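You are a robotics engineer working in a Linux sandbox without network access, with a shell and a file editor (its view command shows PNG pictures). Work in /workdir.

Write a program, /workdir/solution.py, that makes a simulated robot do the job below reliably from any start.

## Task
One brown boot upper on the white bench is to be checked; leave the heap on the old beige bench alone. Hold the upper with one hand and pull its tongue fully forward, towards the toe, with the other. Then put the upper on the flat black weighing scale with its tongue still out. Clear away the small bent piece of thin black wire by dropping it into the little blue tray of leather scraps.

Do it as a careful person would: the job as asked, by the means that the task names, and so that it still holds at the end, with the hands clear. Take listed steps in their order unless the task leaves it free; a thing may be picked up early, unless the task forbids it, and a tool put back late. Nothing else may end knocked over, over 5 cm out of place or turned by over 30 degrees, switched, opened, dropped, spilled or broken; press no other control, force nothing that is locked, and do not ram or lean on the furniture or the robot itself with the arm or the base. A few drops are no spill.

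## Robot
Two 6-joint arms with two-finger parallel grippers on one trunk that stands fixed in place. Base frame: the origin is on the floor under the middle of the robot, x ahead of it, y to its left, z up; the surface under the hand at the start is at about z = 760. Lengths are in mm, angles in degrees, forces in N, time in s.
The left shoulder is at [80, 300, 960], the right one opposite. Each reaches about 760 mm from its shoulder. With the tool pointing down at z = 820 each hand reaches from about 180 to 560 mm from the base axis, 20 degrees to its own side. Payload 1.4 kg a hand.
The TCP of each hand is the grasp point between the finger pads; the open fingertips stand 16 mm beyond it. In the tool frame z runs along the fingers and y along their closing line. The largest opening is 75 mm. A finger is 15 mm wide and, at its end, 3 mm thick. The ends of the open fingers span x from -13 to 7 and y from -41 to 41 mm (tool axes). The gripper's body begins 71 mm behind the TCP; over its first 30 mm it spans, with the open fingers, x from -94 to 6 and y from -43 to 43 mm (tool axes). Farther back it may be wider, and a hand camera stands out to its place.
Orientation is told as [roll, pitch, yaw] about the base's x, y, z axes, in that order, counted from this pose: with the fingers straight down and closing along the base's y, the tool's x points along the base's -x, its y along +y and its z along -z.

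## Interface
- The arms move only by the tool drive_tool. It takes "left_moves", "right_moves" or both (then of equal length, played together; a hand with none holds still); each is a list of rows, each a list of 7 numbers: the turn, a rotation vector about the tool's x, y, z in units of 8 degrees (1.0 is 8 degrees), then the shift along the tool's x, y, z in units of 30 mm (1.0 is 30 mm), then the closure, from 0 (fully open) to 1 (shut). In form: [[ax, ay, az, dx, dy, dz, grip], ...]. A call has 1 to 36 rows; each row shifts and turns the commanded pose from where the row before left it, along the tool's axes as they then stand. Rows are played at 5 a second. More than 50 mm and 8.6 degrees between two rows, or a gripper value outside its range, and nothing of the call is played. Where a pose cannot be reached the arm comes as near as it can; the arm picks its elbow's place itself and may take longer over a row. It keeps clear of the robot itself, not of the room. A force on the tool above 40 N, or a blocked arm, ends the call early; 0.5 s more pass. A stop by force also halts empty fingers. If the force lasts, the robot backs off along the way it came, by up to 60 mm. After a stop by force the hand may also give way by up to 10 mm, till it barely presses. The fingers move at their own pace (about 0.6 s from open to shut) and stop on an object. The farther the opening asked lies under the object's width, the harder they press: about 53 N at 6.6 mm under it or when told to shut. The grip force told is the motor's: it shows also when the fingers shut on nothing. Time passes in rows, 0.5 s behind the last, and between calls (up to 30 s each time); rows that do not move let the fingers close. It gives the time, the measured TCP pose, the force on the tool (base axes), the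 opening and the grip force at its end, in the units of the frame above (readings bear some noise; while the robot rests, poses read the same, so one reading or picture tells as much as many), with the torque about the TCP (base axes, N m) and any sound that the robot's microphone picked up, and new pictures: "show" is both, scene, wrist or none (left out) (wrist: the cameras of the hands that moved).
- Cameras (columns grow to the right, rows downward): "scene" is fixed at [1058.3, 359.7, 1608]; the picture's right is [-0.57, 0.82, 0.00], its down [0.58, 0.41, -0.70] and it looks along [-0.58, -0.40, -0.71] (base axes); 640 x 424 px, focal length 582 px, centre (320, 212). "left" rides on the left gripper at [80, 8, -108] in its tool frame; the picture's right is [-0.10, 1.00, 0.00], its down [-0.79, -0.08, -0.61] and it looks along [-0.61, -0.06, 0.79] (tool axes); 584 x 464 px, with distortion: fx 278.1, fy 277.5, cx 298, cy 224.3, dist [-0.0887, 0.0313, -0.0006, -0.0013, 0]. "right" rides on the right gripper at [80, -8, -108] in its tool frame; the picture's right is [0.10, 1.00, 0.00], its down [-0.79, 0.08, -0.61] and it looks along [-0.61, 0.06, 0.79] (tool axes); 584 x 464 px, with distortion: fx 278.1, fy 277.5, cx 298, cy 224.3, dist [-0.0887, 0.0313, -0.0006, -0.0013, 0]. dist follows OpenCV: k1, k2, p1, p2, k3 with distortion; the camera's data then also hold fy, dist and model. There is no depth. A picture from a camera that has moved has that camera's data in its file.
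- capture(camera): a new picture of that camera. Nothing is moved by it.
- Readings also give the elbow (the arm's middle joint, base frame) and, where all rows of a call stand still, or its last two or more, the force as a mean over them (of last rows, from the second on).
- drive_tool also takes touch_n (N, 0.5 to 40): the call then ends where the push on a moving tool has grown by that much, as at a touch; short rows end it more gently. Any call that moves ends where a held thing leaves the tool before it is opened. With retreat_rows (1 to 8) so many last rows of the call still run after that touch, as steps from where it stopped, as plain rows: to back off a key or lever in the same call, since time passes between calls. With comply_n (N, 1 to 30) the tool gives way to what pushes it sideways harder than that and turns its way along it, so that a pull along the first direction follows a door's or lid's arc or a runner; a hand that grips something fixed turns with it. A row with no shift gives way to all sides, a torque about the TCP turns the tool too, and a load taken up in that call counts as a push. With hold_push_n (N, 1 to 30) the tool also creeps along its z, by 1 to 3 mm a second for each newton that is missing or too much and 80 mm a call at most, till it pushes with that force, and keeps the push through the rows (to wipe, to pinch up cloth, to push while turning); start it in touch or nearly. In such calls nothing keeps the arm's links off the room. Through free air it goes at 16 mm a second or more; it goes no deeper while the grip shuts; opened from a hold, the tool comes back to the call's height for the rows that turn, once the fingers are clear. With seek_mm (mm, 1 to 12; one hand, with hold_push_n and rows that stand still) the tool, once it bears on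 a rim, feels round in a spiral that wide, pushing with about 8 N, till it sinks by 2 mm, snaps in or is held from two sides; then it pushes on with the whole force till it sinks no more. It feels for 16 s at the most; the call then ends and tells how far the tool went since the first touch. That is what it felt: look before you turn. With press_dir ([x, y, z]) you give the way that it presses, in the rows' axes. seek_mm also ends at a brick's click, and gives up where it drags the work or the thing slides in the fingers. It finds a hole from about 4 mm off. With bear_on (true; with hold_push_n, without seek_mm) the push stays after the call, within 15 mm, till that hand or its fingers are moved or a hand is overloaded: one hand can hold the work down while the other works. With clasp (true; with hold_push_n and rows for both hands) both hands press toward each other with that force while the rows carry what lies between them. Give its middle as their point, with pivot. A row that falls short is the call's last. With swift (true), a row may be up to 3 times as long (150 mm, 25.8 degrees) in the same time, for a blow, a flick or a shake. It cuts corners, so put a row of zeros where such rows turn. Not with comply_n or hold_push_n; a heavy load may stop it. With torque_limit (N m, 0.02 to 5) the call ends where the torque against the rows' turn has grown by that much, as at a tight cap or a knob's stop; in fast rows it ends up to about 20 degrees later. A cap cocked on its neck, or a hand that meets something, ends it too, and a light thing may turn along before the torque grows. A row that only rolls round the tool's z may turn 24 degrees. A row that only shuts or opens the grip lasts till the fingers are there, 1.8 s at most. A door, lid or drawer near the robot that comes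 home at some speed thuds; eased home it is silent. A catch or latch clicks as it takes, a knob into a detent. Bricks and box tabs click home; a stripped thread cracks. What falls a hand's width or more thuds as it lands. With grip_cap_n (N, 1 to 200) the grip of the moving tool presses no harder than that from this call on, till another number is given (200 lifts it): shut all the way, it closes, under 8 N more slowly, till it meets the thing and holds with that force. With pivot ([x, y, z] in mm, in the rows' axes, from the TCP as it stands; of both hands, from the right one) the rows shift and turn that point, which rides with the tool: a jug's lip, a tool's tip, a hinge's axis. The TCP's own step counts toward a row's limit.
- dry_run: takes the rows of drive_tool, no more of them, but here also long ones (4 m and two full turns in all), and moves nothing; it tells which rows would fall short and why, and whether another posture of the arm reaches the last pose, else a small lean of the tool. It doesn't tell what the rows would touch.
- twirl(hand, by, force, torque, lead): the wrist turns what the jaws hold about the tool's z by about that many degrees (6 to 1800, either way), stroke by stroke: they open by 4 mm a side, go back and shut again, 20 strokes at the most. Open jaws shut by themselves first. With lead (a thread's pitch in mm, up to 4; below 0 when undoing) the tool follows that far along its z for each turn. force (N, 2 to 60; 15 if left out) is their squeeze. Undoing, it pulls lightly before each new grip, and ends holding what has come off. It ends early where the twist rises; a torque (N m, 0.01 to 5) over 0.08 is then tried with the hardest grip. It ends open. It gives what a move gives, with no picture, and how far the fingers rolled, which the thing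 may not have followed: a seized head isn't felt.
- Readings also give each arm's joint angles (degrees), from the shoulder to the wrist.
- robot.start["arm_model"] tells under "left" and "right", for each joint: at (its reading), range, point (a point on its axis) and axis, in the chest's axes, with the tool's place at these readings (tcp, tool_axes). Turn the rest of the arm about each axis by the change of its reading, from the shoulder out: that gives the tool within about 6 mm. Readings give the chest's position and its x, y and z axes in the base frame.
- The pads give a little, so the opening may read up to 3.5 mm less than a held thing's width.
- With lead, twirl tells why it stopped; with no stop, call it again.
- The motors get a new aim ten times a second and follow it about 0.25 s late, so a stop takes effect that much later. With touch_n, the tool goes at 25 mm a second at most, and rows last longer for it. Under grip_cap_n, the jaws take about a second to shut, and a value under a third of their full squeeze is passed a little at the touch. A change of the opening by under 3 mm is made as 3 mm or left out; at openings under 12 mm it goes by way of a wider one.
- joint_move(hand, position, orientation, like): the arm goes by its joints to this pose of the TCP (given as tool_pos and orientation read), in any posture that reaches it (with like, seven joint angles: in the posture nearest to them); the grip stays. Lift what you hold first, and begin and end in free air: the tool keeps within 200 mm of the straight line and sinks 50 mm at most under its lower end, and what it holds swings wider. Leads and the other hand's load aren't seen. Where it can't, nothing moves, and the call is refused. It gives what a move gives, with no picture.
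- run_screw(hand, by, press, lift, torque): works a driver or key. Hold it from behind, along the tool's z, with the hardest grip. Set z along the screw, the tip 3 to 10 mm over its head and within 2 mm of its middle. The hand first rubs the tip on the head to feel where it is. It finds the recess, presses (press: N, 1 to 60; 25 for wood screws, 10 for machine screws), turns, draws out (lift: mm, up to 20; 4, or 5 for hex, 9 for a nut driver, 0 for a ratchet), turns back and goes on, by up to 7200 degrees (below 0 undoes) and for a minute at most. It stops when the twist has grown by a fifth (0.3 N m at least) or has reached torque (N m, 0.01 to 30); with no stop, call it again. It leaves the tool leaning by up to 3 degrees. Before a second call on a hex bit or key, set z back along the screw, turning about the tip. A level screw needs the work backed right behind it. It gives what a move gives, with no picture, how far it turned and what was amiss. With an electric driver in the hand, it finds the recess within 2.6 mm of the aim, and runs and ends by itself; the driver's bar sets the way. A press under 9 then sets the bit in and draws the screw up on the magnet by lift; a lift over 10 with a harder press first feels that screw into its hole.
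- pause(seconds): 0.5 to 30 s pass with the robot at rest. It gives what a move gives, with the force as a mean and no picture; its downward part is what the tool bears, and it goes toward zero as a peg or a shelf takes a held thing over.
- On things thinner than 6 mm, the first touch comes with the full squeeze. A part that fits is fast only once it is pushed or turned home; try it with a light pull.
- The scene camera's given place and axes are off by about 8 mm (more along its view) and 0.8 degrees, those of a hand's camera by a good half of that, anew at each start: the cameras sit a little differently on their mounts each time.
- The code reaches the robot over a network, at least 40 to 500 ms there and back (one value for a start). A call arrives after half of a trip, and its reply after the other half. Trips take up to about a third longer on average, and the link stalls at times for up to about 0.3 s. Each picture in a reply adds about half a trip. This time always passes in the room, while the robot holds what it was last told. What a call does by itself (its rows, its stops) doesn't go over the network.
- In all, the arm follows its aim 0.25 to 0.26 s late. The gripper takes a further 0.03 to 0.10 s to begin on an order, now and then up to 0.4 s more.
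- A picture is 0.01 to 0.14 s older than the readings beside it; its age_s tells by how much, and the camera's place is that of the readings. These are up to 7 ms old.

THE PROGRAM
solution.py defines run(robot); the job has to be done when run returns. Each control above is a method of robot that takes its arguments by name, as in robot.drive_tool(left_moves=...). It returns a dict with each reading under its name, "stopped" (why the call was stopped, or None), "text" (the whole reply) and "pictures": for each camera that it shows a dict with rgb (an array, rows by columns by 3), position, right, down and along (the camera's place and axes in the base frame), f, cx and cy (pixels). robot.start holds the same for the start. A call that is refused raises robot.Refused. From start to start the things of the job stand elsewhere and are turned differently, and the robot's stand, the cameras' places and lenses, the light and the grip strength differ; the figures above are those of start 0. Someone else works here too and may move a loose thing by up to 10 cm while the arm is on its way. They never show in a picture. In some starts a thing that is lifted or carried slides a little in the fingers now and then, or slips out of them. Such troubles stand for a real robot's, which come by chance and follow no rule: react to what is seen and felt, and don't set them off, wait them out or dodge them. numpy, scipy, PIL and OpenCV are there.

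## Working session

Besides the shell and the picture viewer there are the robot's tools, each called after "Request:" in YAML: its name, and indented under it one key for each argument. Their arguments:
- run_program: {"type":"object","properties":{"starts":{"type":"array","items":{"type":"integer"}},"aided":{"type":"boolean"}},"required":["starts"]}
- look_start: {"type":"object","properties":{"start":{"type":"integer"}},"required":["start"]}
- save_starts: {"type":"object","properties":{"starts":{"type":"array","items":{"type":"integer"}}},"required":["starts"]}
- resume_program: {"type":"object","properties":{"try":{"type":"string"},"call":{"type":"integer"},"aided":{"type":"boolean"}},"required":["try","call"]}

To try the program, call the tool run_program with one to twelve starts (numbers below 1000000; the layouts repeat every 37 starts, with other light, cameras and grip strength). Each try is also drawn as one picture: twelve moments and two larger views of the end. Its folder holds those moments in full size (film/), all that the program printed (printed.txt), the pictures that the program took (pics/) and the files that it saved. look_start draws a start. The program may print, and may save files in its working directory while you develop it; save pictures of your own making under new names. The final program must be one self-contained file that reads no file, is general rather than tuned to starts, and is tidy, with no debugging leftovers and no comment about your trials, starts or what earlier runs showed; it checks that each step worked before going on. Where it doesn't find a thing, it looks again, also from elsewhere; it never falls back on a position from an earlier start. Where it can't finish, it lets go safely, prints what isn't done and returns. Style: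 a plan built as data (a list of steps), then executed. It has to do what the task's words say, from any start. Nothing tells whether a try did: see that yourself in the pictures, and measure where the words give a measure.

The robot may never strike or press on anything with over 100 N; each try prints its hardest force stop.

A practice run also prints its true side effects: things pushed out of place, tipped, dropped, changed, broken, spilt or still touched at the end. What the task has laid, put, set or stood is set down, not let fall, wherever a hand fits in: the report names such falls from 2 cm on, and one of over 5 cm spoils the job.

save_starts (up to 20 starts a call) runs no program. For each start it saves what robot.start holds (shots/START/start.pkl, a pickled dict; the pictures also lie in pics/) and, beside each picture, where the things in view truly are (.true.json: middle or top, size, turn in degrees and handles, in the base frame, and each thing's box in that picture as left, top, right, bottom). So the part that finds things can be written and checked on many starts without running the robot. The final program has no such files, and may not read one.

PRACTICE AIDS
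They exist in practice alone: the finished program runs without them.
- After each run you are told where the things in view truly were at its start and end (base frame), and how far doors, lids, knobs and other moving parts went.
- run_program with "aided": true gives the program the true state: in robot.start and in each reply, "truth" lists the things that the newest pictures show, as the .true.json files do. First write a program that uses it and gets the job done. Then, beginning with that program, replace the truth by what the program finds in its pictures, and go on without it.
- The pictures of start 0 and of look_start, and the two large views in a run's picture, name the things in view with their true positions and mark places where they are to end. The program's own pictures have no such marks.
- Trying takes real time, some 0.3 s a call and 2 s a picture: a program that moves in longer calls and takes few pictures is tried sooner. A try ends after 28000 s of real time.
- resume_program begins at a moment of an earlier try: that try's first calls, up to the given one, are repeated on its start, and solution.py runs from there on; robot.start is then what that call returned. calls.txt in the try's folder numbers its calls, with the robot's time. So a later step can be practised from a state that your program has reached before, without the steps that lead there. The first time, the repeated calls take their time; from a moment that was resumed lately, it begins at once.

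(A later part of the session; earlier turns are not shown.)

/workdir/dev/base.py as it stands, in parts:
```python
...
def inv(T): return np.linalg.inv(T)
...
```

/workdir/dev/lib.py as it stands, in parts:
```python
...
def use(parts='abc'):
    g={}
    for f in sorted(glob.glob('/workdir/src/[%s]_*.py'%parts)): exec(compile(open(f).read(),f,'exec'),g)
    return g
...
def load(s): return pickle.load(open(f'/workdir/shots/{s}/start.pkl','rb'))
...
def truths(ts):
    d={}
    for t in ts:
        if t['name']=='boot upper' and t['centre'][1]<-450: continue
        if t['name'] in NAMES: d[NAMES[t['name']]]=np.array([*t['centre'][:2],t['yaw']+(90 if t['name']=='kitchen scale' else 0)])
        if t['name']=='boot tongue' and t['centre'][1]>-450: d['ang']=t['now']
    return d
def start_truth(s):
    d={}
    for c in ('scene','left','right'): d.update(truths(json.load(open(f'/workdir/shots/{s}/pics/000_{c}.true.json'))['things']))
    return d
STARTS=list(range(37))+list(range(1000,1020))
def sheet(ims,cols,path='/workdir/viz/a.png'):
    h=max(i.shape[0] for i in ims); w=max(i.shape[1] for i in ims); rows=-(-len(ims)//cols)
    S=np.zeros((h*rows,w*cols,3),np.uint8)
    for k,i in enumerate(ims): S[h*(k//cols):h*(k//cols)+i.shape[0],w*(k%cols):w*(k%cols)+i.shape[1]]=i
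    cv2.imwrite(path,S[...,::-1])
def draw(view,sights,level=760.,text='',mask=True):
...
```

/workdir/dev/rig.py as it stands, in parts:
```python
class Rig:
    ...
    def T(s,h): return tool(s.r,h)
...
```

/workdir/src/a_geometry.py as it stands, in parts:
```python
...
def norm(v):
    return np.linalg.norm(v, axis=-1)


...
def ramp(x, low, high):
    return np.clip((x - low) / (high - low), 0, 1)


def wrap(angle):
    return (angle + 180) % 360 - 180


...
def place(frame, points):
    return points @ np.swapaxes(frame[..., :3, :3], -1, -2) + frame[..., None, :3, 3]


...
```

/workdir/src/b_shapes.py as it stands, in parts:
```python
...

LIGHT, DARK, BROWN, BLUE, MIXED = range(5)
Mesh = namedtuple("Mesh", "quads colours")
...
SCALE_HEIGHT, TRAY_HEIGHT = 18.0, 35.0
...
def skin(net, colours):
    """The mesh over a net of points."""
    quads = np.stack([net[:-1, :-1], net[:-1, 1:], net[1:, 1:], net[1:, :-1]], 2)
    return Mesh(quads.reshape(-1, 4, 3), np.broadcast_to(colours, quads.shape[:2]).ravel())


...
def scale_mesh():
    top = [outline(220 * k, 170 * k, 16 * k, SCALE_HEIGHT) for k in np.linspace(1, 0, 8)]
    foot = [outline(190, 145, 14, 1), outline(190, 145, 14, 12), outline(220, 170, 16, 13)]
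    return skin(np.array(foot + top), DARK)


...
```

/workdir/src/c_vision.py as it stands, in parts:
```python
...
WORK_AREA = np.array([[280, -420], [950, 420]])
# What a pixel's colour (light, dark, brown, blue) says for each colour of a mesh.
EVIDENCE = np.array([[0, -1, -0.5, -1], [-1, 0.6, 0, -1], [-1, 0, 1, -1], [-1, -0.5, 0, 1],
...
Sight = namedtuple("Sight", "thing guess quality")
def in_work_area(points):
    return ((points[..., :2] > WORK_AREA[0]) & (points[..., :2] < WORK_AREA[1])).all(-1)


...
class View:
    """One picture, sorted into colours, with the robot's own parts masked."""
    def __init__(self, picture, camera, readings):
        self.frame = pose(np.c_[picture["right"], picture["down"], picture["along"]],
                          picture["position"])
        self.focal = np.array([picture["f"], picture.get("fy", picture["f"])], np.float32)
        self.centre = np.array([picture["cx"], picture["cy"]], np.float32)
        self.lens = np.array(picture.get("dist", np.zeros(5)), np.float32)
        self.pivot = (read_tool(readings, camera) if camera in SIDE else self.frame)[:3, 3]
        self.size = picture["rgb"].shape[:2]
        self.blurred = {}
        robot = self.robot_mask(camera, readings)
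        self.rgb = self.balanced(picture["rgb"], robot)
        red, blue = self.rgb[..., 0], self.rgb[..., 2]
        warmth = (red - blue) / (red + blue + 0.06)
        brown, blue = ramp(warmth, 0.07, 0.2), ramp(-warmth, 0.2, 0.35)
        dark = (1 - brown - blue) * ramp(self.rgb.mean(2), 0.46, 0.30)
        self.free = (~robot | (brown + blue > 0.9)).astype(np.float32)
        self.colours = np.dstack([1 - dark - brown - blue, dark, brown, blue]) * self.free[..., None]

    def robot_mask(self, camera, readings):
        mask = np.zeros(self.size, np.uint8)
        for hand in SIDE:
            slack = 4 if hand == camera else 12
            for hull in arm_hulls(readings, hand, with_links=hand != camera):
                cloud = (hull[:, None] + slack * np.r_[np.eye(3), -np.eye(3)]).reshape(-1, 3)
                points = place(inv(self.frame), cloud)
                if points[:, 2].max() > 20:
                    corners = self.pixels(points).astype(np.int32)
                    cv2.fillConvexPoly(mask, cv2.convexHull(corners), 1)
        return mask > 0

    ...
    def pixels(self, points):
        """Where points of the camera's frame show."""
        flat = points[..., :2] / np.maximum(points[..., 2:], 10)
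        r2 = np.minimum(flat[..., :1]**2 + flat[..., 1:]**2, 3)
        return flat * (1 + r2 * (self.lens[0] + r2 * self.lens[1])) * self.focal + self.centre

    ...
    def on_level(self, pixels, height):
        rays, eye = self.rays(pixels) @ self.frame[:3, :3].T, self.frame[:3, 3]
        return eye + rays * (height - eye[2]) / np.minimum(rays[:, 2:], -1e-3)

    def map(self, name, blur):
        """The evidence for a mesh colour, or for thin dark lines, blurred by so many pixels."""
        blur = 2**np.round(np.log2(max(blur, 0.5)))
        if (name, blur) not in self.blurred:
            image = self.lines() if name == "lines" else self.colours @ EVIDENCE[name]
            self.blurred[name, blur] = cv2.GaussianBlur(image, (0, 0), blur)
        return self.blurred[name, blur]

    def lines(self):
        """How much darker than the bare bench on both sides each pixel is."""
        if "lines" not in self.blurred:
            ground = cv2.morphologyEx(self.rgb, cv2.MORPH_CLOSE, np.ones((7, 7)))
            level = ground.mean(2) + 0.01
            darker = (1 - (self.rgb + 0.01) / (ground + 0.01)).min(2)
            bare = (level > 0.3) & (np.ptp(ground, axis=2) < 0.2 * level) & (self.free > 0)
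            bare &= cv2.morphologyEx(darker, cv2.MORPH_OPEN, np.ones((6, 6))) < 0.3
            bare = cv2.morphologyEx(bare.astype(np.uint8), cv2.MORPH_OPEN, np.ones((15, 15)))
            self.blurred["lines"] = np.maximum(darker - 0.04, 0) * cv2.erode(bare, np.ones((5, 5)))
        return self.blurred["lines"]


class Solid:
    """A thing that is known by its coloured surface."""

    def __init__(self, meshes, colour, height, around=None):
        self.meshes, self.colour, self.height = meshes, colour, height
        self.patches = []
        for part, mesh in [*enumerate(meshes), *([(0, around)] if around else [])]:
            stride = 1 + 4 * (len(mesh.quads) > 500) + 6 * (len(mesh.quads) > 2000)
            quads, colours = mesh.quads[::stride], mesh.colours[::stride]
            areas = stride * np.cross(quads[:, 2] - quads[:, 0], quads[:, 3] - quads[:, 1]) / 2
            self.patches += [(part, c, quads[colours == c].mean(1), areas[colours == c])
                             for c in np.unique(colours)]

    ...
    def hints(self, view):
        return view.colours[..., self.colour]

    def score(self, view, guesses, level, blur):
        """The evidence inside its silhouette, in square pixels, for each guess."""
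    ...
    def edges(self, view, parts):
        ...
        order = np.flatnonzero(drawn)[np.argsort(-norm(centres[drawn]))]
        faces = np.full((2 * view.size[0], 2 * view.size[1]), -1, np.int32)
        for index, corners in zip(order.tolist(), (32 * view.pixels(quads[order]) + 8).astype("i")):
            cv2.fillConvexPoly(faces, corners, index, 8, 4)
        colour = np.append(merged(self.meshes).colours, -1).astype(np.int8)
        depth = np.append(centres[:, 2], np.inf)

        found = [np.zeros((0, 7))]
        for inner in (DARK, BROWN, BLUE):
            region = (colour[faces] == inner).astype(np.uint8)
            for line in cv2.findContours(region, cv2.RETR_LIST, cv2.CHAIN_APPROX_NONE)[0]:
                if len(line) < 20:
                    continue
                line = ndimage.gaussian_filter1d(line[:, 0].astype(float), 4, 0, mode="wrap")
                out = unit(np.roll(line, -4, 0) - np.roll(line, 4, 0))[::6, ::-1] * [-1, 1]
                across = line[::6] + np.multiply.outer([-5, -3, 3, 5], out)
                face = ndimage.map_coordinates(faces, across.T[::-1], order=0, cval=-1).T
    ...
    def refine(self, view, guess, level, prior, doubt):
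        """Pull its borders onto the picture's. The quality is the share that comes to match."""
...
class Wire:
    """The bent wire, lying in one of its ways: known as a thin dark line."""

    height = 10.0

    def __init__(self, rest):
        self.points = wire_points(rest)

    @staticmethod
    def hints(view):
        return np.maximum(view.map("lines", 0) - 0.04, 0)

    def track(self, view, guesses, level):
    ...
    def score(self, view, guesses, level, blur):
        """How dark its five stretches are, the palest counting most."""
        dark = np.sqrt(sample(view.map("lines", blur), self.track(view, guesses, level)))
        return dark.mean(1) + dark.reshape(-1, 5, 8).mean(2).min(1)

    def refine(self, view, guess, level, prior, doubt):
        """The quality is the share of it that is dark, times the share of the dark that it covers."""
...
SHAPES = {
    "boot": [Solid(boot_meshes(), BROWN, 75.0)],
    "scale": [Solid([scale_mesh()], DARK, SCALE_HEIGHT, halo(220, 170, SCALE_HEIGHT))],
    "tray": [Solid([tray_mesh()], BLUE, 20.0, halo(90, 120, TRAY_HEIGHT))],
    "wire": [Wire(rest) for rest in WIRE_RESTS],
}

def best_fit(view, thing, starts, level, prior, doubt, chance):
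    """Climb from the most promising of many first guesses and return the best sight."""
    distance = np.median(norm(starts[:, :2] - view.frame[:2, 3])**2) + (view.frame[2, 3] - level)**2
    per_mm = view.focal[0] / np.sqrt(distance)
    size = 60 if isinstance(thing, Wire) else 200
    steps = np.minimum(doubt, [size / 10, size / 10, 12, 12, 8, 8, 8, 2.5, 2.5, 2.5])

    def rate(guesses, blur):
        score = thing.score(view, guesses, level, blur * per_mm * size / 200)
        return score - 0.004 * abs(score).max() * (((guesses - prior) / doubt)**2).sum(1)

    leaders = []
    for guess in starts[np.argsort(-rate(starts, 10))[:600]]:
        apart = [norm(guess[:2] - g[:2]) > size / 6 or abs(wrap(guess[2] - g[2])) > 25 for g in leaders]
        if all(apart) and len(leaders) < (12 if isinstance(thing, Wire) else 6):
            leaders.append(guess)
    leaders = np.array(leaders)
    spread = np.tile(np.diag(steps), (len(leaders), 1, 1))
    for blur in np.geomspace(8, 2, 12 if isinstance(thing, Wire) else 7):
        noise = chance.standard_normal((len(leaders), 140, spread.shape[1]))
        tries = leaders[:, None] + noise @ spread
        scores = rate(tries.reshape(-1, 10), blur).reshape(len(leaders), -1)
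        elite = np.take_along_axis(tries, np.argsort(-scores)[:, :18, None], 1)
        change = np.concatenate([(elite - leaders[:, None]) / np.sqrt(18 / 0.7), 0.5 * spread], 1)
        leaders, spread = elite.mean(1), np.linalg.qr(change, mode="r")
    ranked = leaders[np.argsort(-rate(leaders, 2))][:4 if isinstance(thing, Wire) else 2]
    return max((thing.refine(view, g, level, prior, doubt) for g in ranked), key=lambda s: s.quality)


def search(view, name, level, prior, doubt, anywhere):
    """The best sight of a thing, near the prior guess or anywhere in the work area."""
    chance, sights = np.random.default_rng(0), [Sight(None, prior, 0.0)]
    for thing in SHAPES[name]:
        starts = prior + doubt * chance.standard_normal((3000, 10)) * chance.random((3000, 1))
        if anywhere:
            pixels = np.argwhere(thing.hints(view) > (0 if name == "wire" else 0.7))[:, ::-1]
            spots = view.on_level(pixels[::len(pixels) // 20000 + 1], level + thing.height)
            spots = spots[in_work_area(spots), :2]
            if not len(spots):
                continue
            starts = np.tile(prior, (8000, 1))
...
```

View /workdir/viz/a.png

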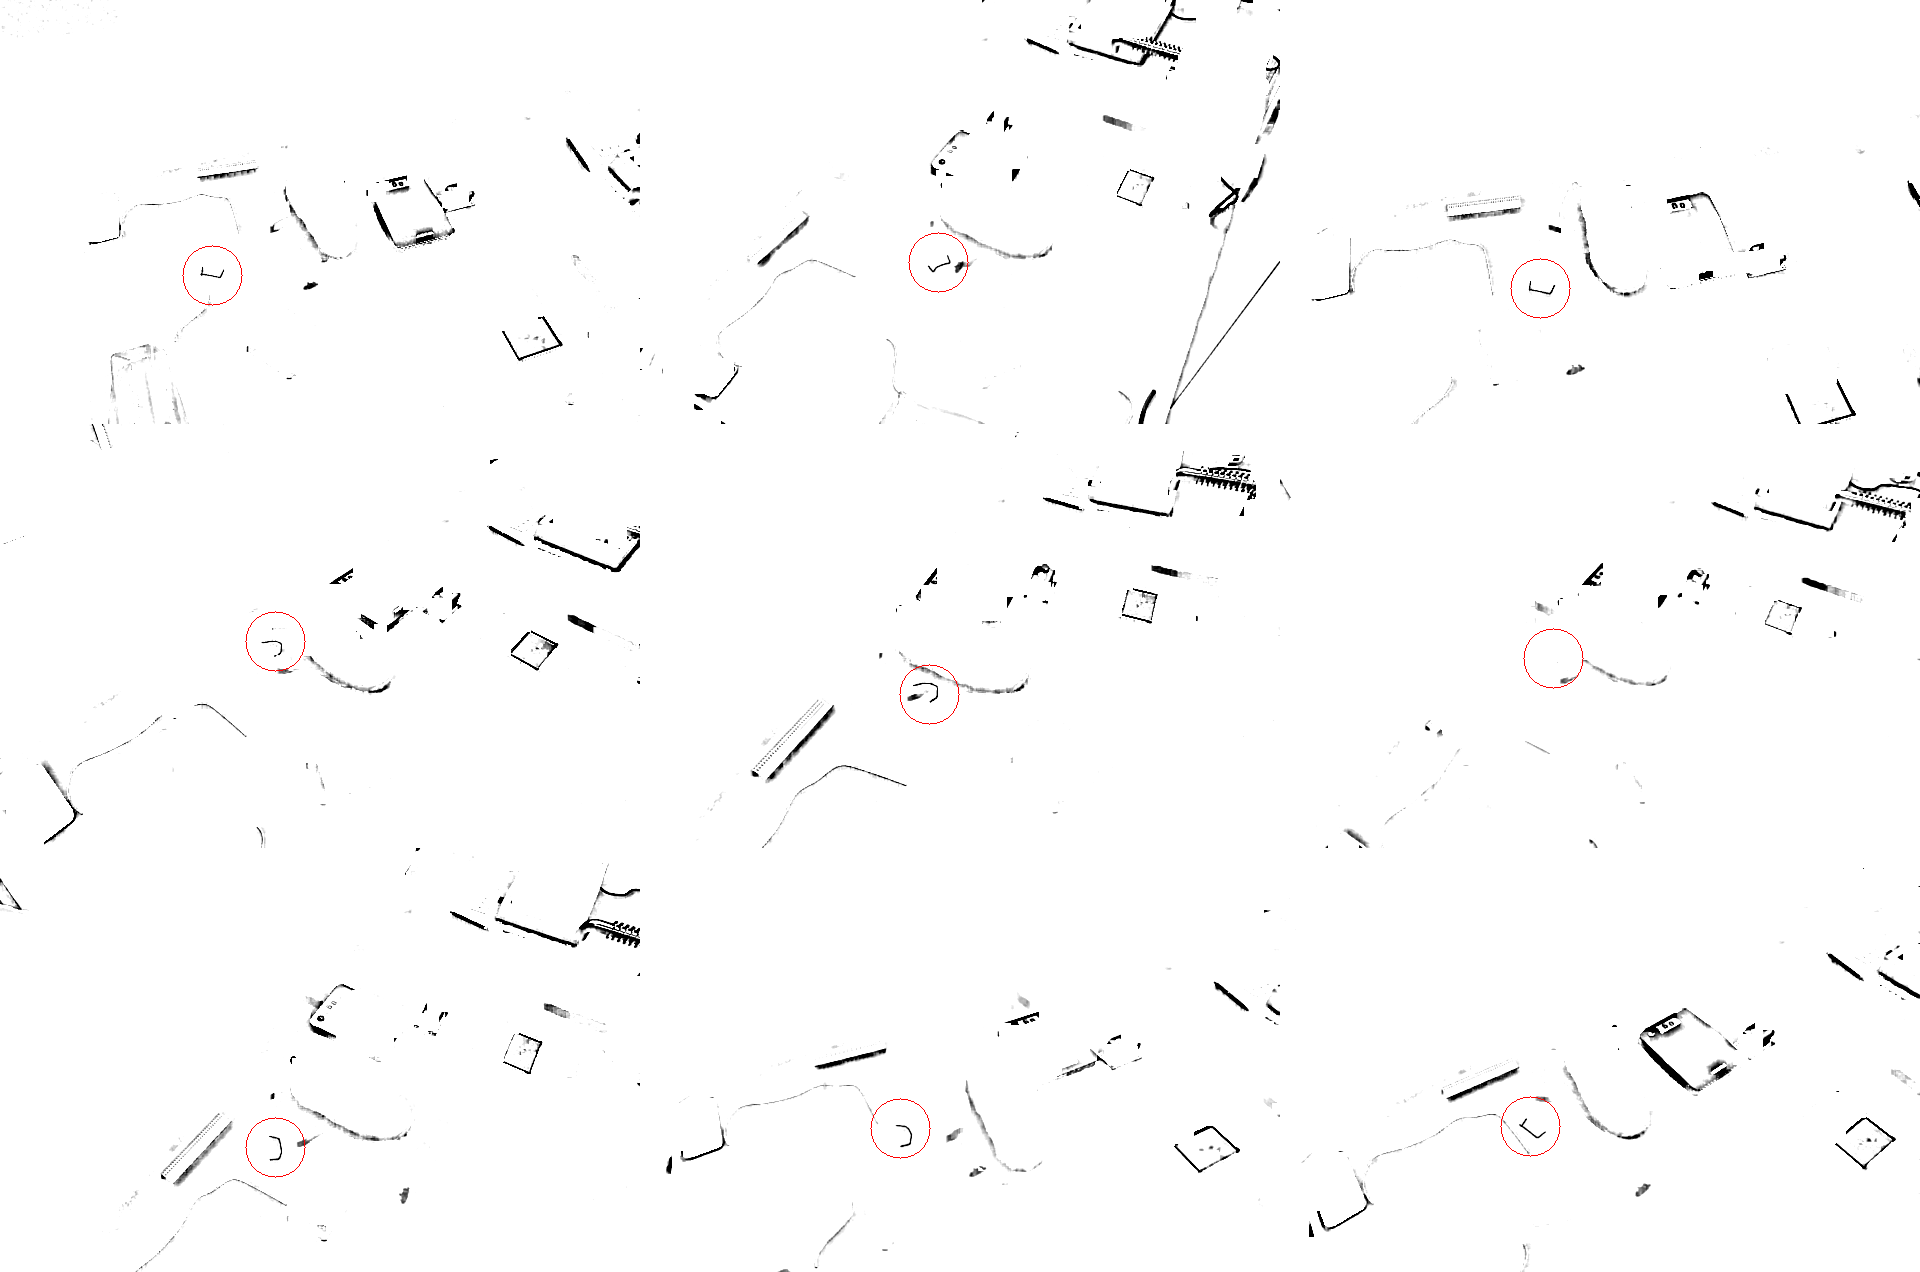

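```bash
cd /workdir; export OMP_NUM_THREADS=1 OPENBLAS_NUM_THREADS=1; python3 - <<'E'
p='/workdir/src/c_vision.py'; s=open(p).read()
a=s.index("    def lines(self):"); b=s.index('class Solid:')
s=s[:a]+'''    def lines(self):
        """How much darker each pixel is than the bare bench on both sides, a wire's width away."""
        if "lines" not in self.blurred:
            size = 3 + 2 * round(2.2 * self.focal[0] / max(1.2 * (self.frame[2, 3] - BENCH), 150))
            ground = cv2.morphologyEx(self.rgb, cv2.MORPH_CLOSE, np.ones((size, size)))
            level = ground.mean(2) + 0.01
            darker = (1 - (self.rgb + 0.01) / (ground + 0.01)).min(2)
            darker -= cv2.morphologyEx(darker, cv2.MORPH_OPEN, np.ones((size - 1, size - 1)))
            bare = (level > 0.3) & (np.ptp(ground, axis=2) < 0.2 * level) & (self.free > 0)
            bare = cv2.morphologyEx(bare.astype(np.uint8), cv2.MORPH_OPEN, np.ones((15, 15)))
            thin = np.maximum(darker - 0.03, 0) * cv2.erode(bare, np.ones((3, 3)))
            self.blurred["lines"] = thin / (0.5 + 14 * cv2.GaussianBlur(thin, (0, 0), 1.5 * size))
        return self.blurred["lines"]


'''+s[b:]
open(p,'w').write(s)
E
cat > dev/v3.py <<'E'
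from lib import *
globals().update(use())
names=sys.argv[1].split(','); cams=sys.argv[2].split(','); R=[]; ims=[]
for s in STARTS[int(sys.argv[3])::int(sys.argv[4])]:
    st=load(s); T=start_truth(s)
    for c in cams:
        v=View(st['pictures'][c],c,st)
        for n in names:
            t=time.time()
            d=np.array([1e3,1e3,1e4,1 if n=='boot' else .01]+([.01]*6 if c=='scene' else [.01,.01,8,2.5,2.5,.01]))
            x=search(v,n,760.,np.r_[600,0,np.zeros(8)],d,True); e=x.guess[:3]-T[n]; e[2]=wrap(e[2]) if n in('boot','wire') else wrap(2*e[2])/2
            ok=norm(e[:2])<(35 if c=='scene' else 70) and (abs(e[2])<12 or n=='wire')
            R.append((s,c,n,ok,x.quality,norm(e[:2]),e[2],time.time()-t))
for c in cams:
  for n in names:
    r=[a for a in R if a[1]==c and a[2]==n]; g=[a for a in r if a[3]]
    print(c,n,len(g),'/',len(r),'q',np.percentile([100*a[4] for a in g],[0,10,50]),'err',np.percentile([a[5] for a in g],[50,100]),np.percentile([abs(a[6]) for a in g],[50,90,100]),'t %.1f'%np.mean([a[7] for a in r]),'low',[(a[0],round(100*a[4])) for a in sorted(g,key=lambda a:a[4])[:4]],'BAD',[(a[0],round(100*a[4])) for a in r if not a[3]])
E
(python3 dev/v3.py boot,scale,tray scene 0 1 > /tmp/o1 2>&1 &) ; python3 dev/v3.py wire scene,right 0 1; sleep 100; cat /tmp/o1
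```

```text
scene wire 44 / 57 q [60.3 96.3 99.2] err [11.1 28.8] [ 0.9  2.  16.9] t 1.1 low [(2, 60), (1004, 93), (35, 94), (1006, 96)] BAD [(12, 60), (15, 50), (17, 52), (20, 57), (21, 52), (26, 58), (28, 58), (36, 61), (1000, 99), (1009, 56), (1010, 58), (1011, 66), (1015, 63)]
right wire 42 / 57 q [69.7 89.5 99.4] err [15.6 56. ] [ 1.5  6.1 12.3] t 1.1 low [(1016, 70), (8, 72), (14, 75), (7, 88)] BAD [(1, 44), (2, 61), (3, 69), (5, 61), (10, 63), (17, 45), (18, 56), (22, 59), (24, 53), (33, 52), (35, 75), (1000, 56), (1004, 42), (1006, 45), (1009, 69)]
Traceback (most recent call last):
  File "/workdir/dev/v3.py", line 11, in <module>
    x=search(v,n,760.,np.r_[600,0,np.zeros(8)],d,True); e=x.guess[:3]-T[n]; e[2]=wrap(e[2]) if n in('boot','wire') else wrap(2*e[2])/2
                                                                      ~^^^
KeyError: 'scale'
```

```bash
cd /workdir; export OMP_NUM_THREADS=1 OPENBLAS_NUM_THREADS=1; python3 - <<'E'
p='/workdir/dev/lib.py'; s=open(p).read()
s=s.replace("        if t['name']=='boot tongue'","        if t['name']=='kitchen scale pan': d['scale']=np.array([t['top'][0]-18,t['top'][1],0.])\n        if t['name']=='boot tongue'"); open(p,'w').write(s)
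E
(python3 dev/v3.py boot,scale,tray scene 0 1 > /tmp/o1 2>&1 &) 
cat > dev/v2.py <<'E'
from lib import *
globals().update(use())
ims=[]
for s in (12,15,17,20,21,26,28,36,1000,1010,1011,1015):
    st=load(s); v=View(st['pictures']['scene'],'scene',st); T=start_truth(s)['wire']
    d=np.array([1e3,1e3,1e4]+[.01]*7); x=search(v,'wire',760.,np.r_[600,0,np.zeros(8)],d,True)
    y=search(v,'wire',760.,np.r_[T,np.zeros(7)],np.array([25,25,10]+[.01]*7),False)
    sc=lambda x,b:x.thing.score(v,x.guess[None],760.,b)[0]
    print(s,x.guess[:3],y.guess[:3]-T,'q %.2f %.2f'%(x.quality,y.quality),[(round(float(sc(x,b)),2),round(float(sc(y,b)),2)) for b in (.5,1,2)])
    im=np.dstack([(255-np.clip(v.lines()*700,0,255)).astype(np.uint8)]*3).copy()
    u=v.pixels(place(inv(v.frame),np.r_[T[:2],770][None]))[0].astype(int); cv2.circle(im,tuple(u.tolist()),30,(255,0,0),1)
    u=v.pixels(place(inv(v.frame),np.r_[x.guess[:2],770][None]))[0].astype(int); cv2.circle(im,tuple(u.tolist()),25,(0,0,255),1); ims.append(im)
sheet(ims,3)
E
python3 dev/v2.py
```

```text
12 [290.2 276.6 -86. ] [10.2  6.5  0.5] q 0.60 1.00 [(0.77, 0.87), (0.74, 0.72), (0.68, 0.55)]
15 [351.  313.9  58.6] [14.5  1.7 -1.1] q 0.50 0.71 [(0.65, 0.4), (0.62, 0.33), (0.57, 0.27)]
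17 [415.4 202.3 -84.9] [ -2.6  20.4 -33.4] q 0.52 0.51 [(0.72, 0.43), (0.75, 0.42), (0.76, 0.39)]
20 [464.9 227.   58.3] [23.3 23.8 -3.9] q 0.57 0.79 [(0.68, 0.51), (0.62, 0.47), (0.56, 0.39)]
21 [496.4 201.8  56.1] [-4.1 -7.1 -0.7] q 0.52 0.99 [(0.67, 1.0), (0.63, 0.81), (0.58, 0.62)]
26 [416.3 208.9 -88.1] [ 0.5 -8.3  0.6] q 0.58 0.82 [(0.61, 0.81), (0.57, 0.66), (0.52, 0.51)]
28 [872.4 329.8 -57.3] [-22.2 -72.3  47.8] q 0.58 0.48 [(0.53, 0.42), (0.5, 0.4), (0.47, 0.39)]
36 [348.2 256.4 -89.7] [ 4.5 12.6  1.3] q 0.61 0.90 [(0.74, 0.69), (0.74, 0.55), (0.7, 0.41)]
1000 [ 621.  -312.5 -115.1] [ 29.  -26.5   1. ] q 0.99 0.99 [(1.02, 1.01), (0.83, 0.83), (0.64, 0.64)]
1010 [809.4  67.3 155.6] [  0.1 -17.8  -6.9] q 0.58 0.47 [(0.65, 0.68), (0.62, 0.64), (0.56, 0.53)]
1011 [813.9 408.8 -24.3] [ 4.4  1.5 -0. ] q 0.66 1.00 [(0.71, 1.06), (0.7, 0.84), (0.62, 0.62)]
1015 [355.1 231.7 -87.7] [17.1  6.3 -0.1] q 0.63 1.00 [(0.63, 0.91), (0.61, 0.75), (0.56, 0.56)]
```

View /workdir/viz/a.png

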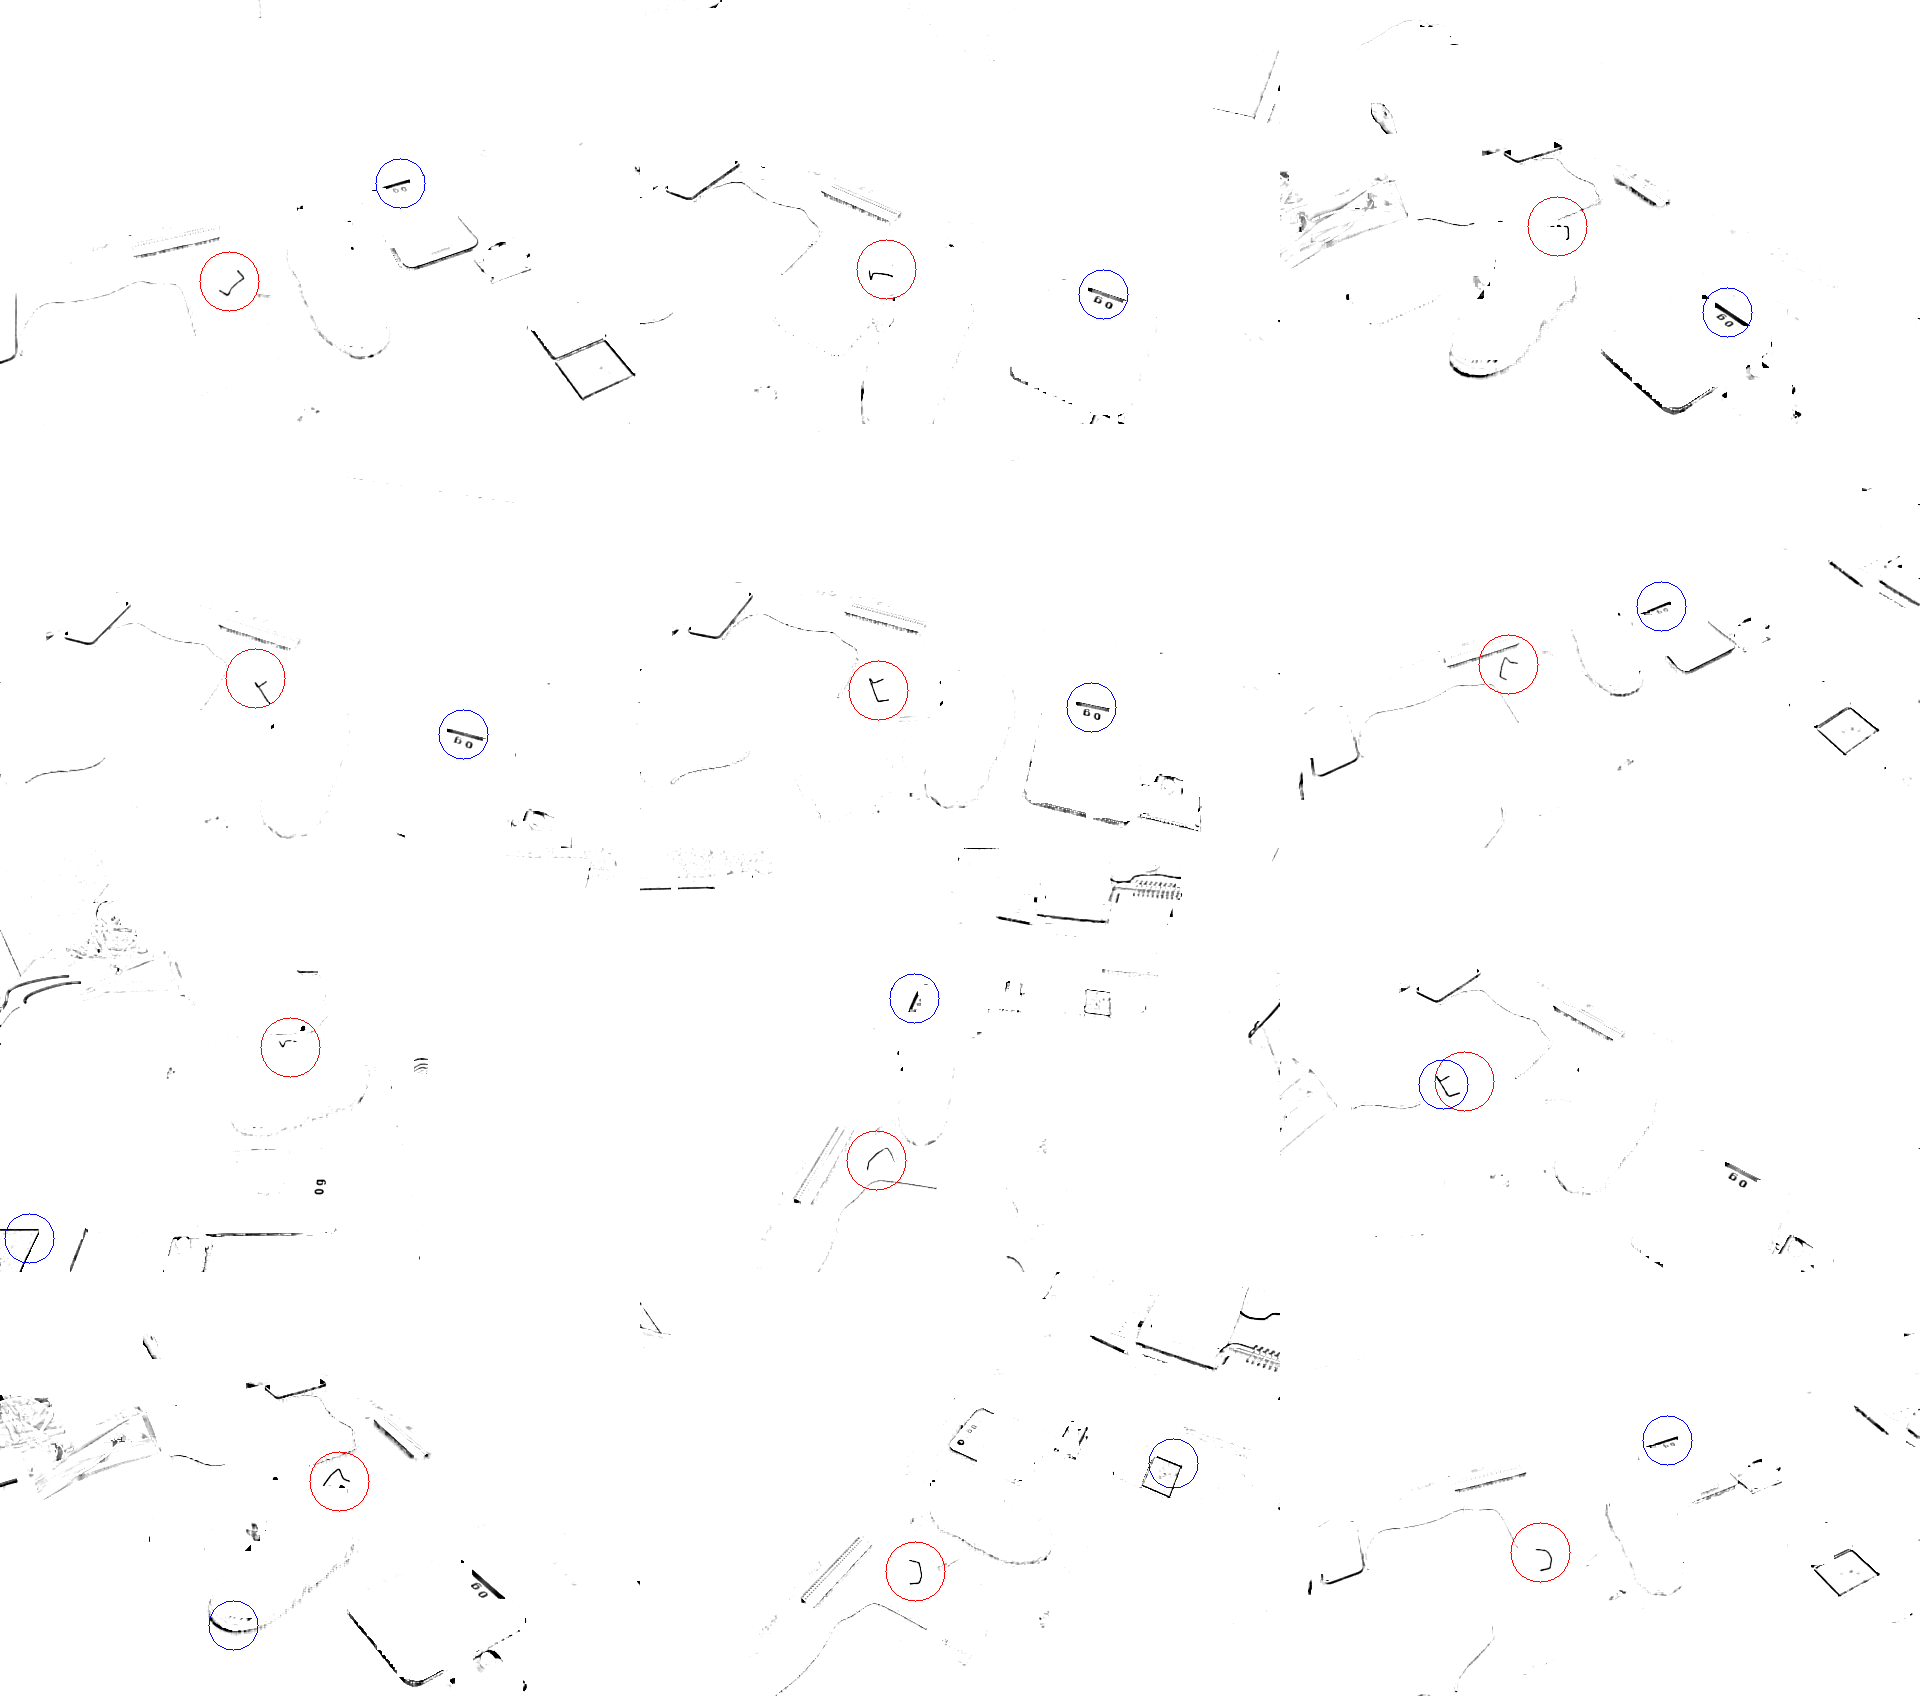

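```bash
cd /workdir; export OMP_NUM_THREADS=1 OPENBLAS_NUM_THREADS=1; cat /tmp/o1; python3 - <<'E'
p='/workdir/src/c_vision.py'; s=open(p).read()
a=s.index("def best_fit(")
s=s[:a]+'''def best_fit(view, thing, starts, level, prior, doubt, chance):
    """Climb from the most promising of many first guesses and return the best sight."""
    distance = np.hypot(np.median(norm(starts[:, :2] - view.frame[:2, 3])), view.frame[2, 3] - level)
    grain = thing.size / 200 * view.focal[0] / distance

    def rate(guesses, blur):
        score = thing.score(view, guesses, level, blur * grain)
        return score - 0.004 * abs(score).max() * (((guesses - prior) / doubt)**2).sum(1)

    starts, leaders = starts[np.argsort(-rate(starts, 10))], []
    while len(starts) and len(leaders) < thing.leaders:
        leaders.append(starts[0])
        apart = starts - starts[0]
        starts = starts[(norm(apart[:, :2]) > 35) | (abs(wrap(apart[:, 2])) > 35)]
    leaders = np.array(leaders)
    steps = np.minimum(doubt, [thing.size / 10, thing.size / 10, 12, 12, 8, 8, 8, 2.5, 2.5, 2.5])
    spread = np.tile(np.diag(steps), (len(leaders), 1, 1))
    for blur in np.geomspace(8, 2, thing.rounds):
        tries = leaders[:, None] + chance.standard_normal((len(leaders), 120, len(spread[0]))) @ spread
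        scores = rate(tries.reshape(-1, 10), blur).reshape(len(leaders), -1)
        elite = np.take_along_axis(tries, np.argsort(-scores)[:, :16, None], 1)
        change = np.concatenate([0.21 * (elite - leaders[:, None]), 0.5 * spread], 1)
        leaders, spread = elite.mean(1), np.linalg.qr(change, mode="r")
    finalists = leaders[np.argsort(-rate(leaders, 2))][:thing.leaders // 3]
    return max((thing.refine(view, guess, level, prior, doubt) for guess in finalists),
               key=lambda sight: sight.quality)


def search(view, name, level, prior, doubt, anywhere):
    """The best sight of a thing, near the prior guess or anywhere in the work area."""
    chance, sights = np.random.default_rng(0), [Sight(None, prior, 0.0)]
    for thing in SHAPES[name]:
        count = 500 * thing.leaders
        starts = prior + doubt * chance.standard_normal((count, 10)) * chance.random((count, 1))
        if anywhere:
            spots = view.on_level(np.argwhere(thing.hints(view))[:, ::-1], level + thing.height)
            spots = np.unique(spots[in_work_area(spots), :2].round(-1), axis=0)
            if not len(spots):
                continue
            starts = np.tile(prior, (2 * count, 1))
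            starts[:, :2] = chance.choice(spots, 2 * count) + chance.normal(0, 8, (2 * count, 2))
            starts[:, 2] = chance.uniform(-180, 180, 2 * count)
        sights.append(best_fit(view, thing, starts, level, prior, doubt, chance))
    return max(sights, key=lambda sight: sight.quality)


'''
s=s.replace('''    """A thing that is known by its coloured surface."""
''','''    """A thing that is known by its coloured surface."""

    size, leaders, rounds = 200, 6, 7
''')
s=s.replace("        return view.colours[..., self.colour]\n","        return view.colours[..., self.colour] > 0.7\n")
s=s.replace("    height = 10.0\n","    size, leaders, rounds, height = 60, 27, 12, 10.0\n")
s=s.replace('''        return np.maximum(view.map("lines", 0) - 0.04, 0)''','''        return (view.lines() > 0.08) & (view.map(LIGHT, 8) > -0.2)''')
open(p,'w').write(s)
E
(python3 dev/v3.py wire right 0 1 > /tmp/o1 2>&1 &) ; python3 dev/v3.py wire scene 0 1; sleep 5; cat /tmp/o1
```

```text
scene wire 52 / 57 q [66.4 93.4 99.1] err [11.5 33.4] [  0.9   2.  129.3] t 4.3 low [(2, 66), (15, 71), (20, 79), (26, 81)] BAD [(17, 70), (28, 53), (1000, 99), (1009, 40), (1010, 59)]
right wire 43 / 57 q [68.5 87.3 99.3] err [15.7 64.4] [ 1.6  5.3 11.6] t 4.3 low [(1016, 68), (14, 72), (8, 74), (33, 86)] BAD [(1, 53), (2, 65), (3, 72), (5, 59), (10, 62), (17, 49), (18, 54), (22, 45), (24, 54), (35, 71), (1000, 53), (1004, 51), (1006, 55), (1009, 68)]
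```

```bash
cd /workdir; export OMP_NUM_THREADS=1 OPENBLAS_NUM_THREADS=1; pkill -f v3.py; (python3 dev/v3.py boot scene 0 1 > /tmp/o2 2>&1 &) ; python3 dev/v3.py scale,tray scene 0 1; cat /tmp/o2
```

```text
scene scale 47 / 57 q [41.4 48.5 62.7] err [13.1 34.8] [0.5 1.2 2.8] t 1.3 low [(35, 41), (18, 43), (1016, 45), (1006, 48)] BAD [(1, 28), (7, 34), (12, 35), (19, 44), (24, 21), (25, 25), (26, 33), (1000, 83), (1011, 35), (1018, 26)]
scene tray 55 / 57 q [38.8 42.7 54.8] err [ 9.8 34.9] [0.7 2.6 5.6] t 1.0 low [(7, 39), (35, 40), (8, 40), (1009, 41)] BAD [(1000, 65), (1001, 11)]
scene boot 57 / 57 q [58.4 72.1 80.4] err [10.7 32.4] [0.5 1.3 2.2] t 1.5 low [(1001, 58), (20, 60), (7, 68), (1006, 70)] BAD []
```

```bash
cd /workdir; export OMP_NUM_THREADS=1 OPENBLAS_NUM_THREADS=1; cat > dev/v2.py <<'E'
from lib import *
globals().update(use())
ims=[]
for n,ss in (('scale',(1,7,12,19,24,25,26,1018)),('tray',(1001,7,35,8))):
  for s in ss:
    st=load(s); v=View(st['pictures']['scene'],'scene',st); T=start_truth(s)[n]
    d=np.array([1e3,1e3,1e4]+[.01]*7); x=search(v,n,760.,np.r_[600,0,np.zeros(8)],d,True)
    u=v.pixels(place(inv(v.frame),np.r_[T[:2],770][None]))[0]; r=150 if n=='scale' else 100
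    f=lambda im:cv2.resize(cv2.getRectSubPix(im,(r,r),tuple(map(float,u))),(300,300),interpolation=cv2.INTER_CUBIC)
    ims+=[f(draw(v,[x])),f((v.colours@np.array([[255,255,255],[0,0,0],[200,100,0],[0,0,255]])).astype(np.uint8))]
sheet(ims,6)
E
python3 dev/v2.py
```

```text
(no output)
```

View /workdir/viz/a.png

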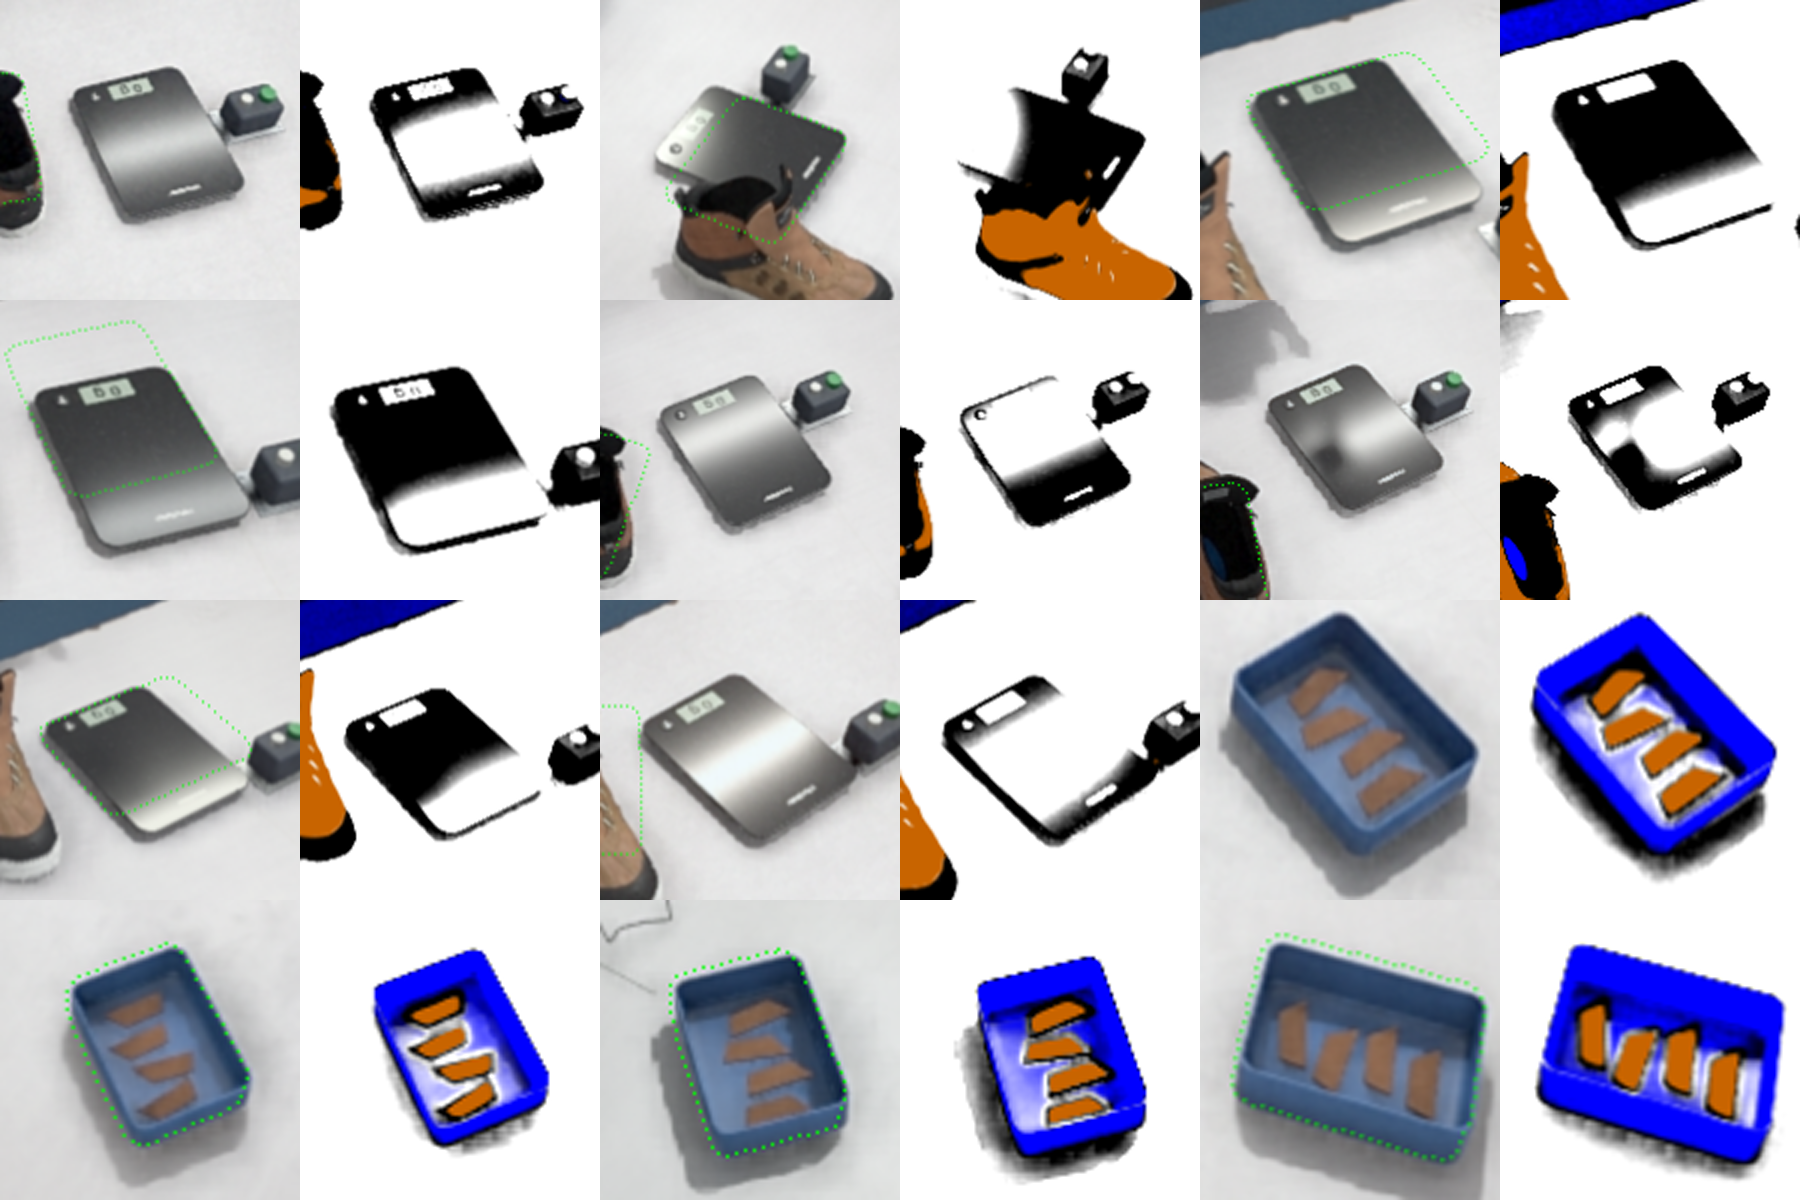

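```bash
cd /workdir; export OMP_NUM_THREADS=1 OPENBLAS_NUM_THREADS=1; python3 - <<'E'
p='/workdir/src/b_shapes.py'; s=open(p).read()
s=s.replace("LIGHT, DARK, BROWN, BLUE, MIXED = range(5)","LIGHT, DARK, BROWN, BLUE, GLOSSY, MIXED = range(6)")
s=s.replace("return skin(np.array(foot + top), DARK)","return skin(np.array(foot + top), GLOSSY)")
open(p,'w').write(s)
p='/workdir/src/c_vision.py'; s=open(p).read()
a=s.index("# What a pixel's colour"); b=s.index("Sight = ")
s=s[:a]+'''# What a pixel's being light, dark, brown, blue or dim says for each colour of a mesh.
EVIDENCE = np.array([[0, -0.5, -0.5, -1, -0.5],
                     [-1, 0.6, 0, -1, 0],
                     [-1, 0, 1, -1, 0],
                     [-1, -0.5, 0, 1, 0],
                     [-0.3, -0.3, -1, -1, 1],
                     [-0.2, 0, 1.5, 0.3, 0]], np.float32)
'''+s[b:]
a=s.index("        brown, blue = ramp(warmth"); b=s.index("    def robot_mask")
s=s[:a]+'''        brown, blue = ramp(warmth, 0.07, 0.2), ramp(-warmth, 0.15, 0.27)
        grey, level = 1 - brown - blue, self.rgb.mean(2)
        dark, dim = grey * ramp(level, 0.46, 0.3), grey * ramp(level, 0.92, 0.35)
        self.free = (~robot | (grey < 0.1)).astype(np.float32)
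        self.colours = np.dstack([grey - dark, dark, brown, blue, dim]) * self.free[..., None]

'''+s[b:]
s=s.replace("for inner in (DARK, BROWN, BLUE):","for inner in set(colour.tolist()) & {DARK, BROWN, BLUE, GLOSSY}:")
s=s.replace("    def __init__(self, meshes, colour, height, around=None):\n        self.meshes, self.colour, self.height = meshes, colour, height","    def __init__(self, meshes, colour, height, period, around=None):\n        self.meshes, self.colour, self.height, self.period = meshes, colour, height, period")
s=s.replace("size, leaders, rounds, height = 60, 27, 12, 10.0","size, leaders, rounds, height, period = 60, 18, 10, 10.0, 360")
s=s.replace("BROWN, 75.0)","BROWN, 75.0, 360)").replace("DARK, SCALE_HEIGHT, halo","GLOSSY, SCALE_HEIGHT, 180, halo").replace("BLUE, 20.0, halo","BLUE, 20.0, 180, halo")
a=s.index("    starts, leaders = starts[np.argsort"); b=s.index("    steps = np.minimum")
s=s[:a]+'''    def shortlist(guesses, blur, count):
        guesses, chosen = guesses[np.argsort(-rate(guesses, blur))], []
        while len(guesses) and len(chosen) < count:
            chosen.append(guesses[0])
            apart = guesses - guesses[0]
            turned = abs((apart[:, 2] + 35) % thing.period - 35) > 35
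            guesses = guesses[(norm(apart[:, :2]) > 35) | turned]
        return np.array(chosen)

    leaders = shortlist(starts, 10, thing.leaders)
'''+s[b:]
s=s.replace("    finalists = leaders[np.argsort(-rate(leaders, 2))][:thing.leaders // 3]\n","    finalists = shortlist(leaders, 2, thing.leaders // 2)\n")
open(p,'w').write(s)
E
(python3 dev/v3.py scale,tray left,right 0 2 > /tmp/o2 2>&1 &) ; python3 dev/v3.py scale,tray scene 0 1; sleep 10; cat /tmp/o2
```

```text
scene scale 53 / 57 q [32.  41.4 55.9] err [13.3 29.2] [0.5 1.6 9.1] t 1.1 low [(1016, 32), (30, 33), (33, 37), (7, 39)] BAD [(1000, 83), (1001, 43), (1011, 45), (1018, 24)]
scene tray 57 / 57 q [44.2 45.7 73.6] err [ 9.7 34.6] [0.5 1.2 2.3] t 0.8 low [(1012, 44), (5, 44), (1009, 44), (20, 45)] BAD []
left scale 29 / 29 q [39.8 70.6 81. ] err [21.2 42.6] [1.9 3.9 4.2] t 1.1 low [(22, 40), (1003, 65), (4, 67), (24, 71)] BAD []
left tray 17 / 29 q [37.5 42.5 55.6] err [39.6 69.3] [3.4 5.7 7.2] t 0.8 low [(1011, 38), (28, 41), (30, 43), (0, 45)] BAD [(2, 0), (4, 35), (6, 25), (10, 0), (18, 28), (24, 0), (32, 44), (1001, 0), (1003, 49), (1005, 3), (1009, 0), (1017, 0)]
right scale 20 / 29 q [50.  57.1 70.3] err [36.6 59.6] [2.3 4.6 5.5] t 1.1 low [(24, 50), (1019, 53), (30, 58), (20, 60)] BAD [(2, 24), (4, 49), (6, 60), (10, 33), (22, 49), (26, 48), (1003, 58), (1005, 58), (1009, 34)]
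right tray 16 / 29 q [32.4 40.1 54.3] err [35.  65.9] [2.2 4.1 5.3] t 0.8 low [(1019, 32), (18, 38), (4, 42), (1013, 44)] BAD [(0, 42), (2, 0), (6, 0), (8, 39), (10, 39), (14, 0), (16, 48), (22, 0), (24, 0), (1003, 41), (1005, 0), (1009, 38), (1015, 58)]
```

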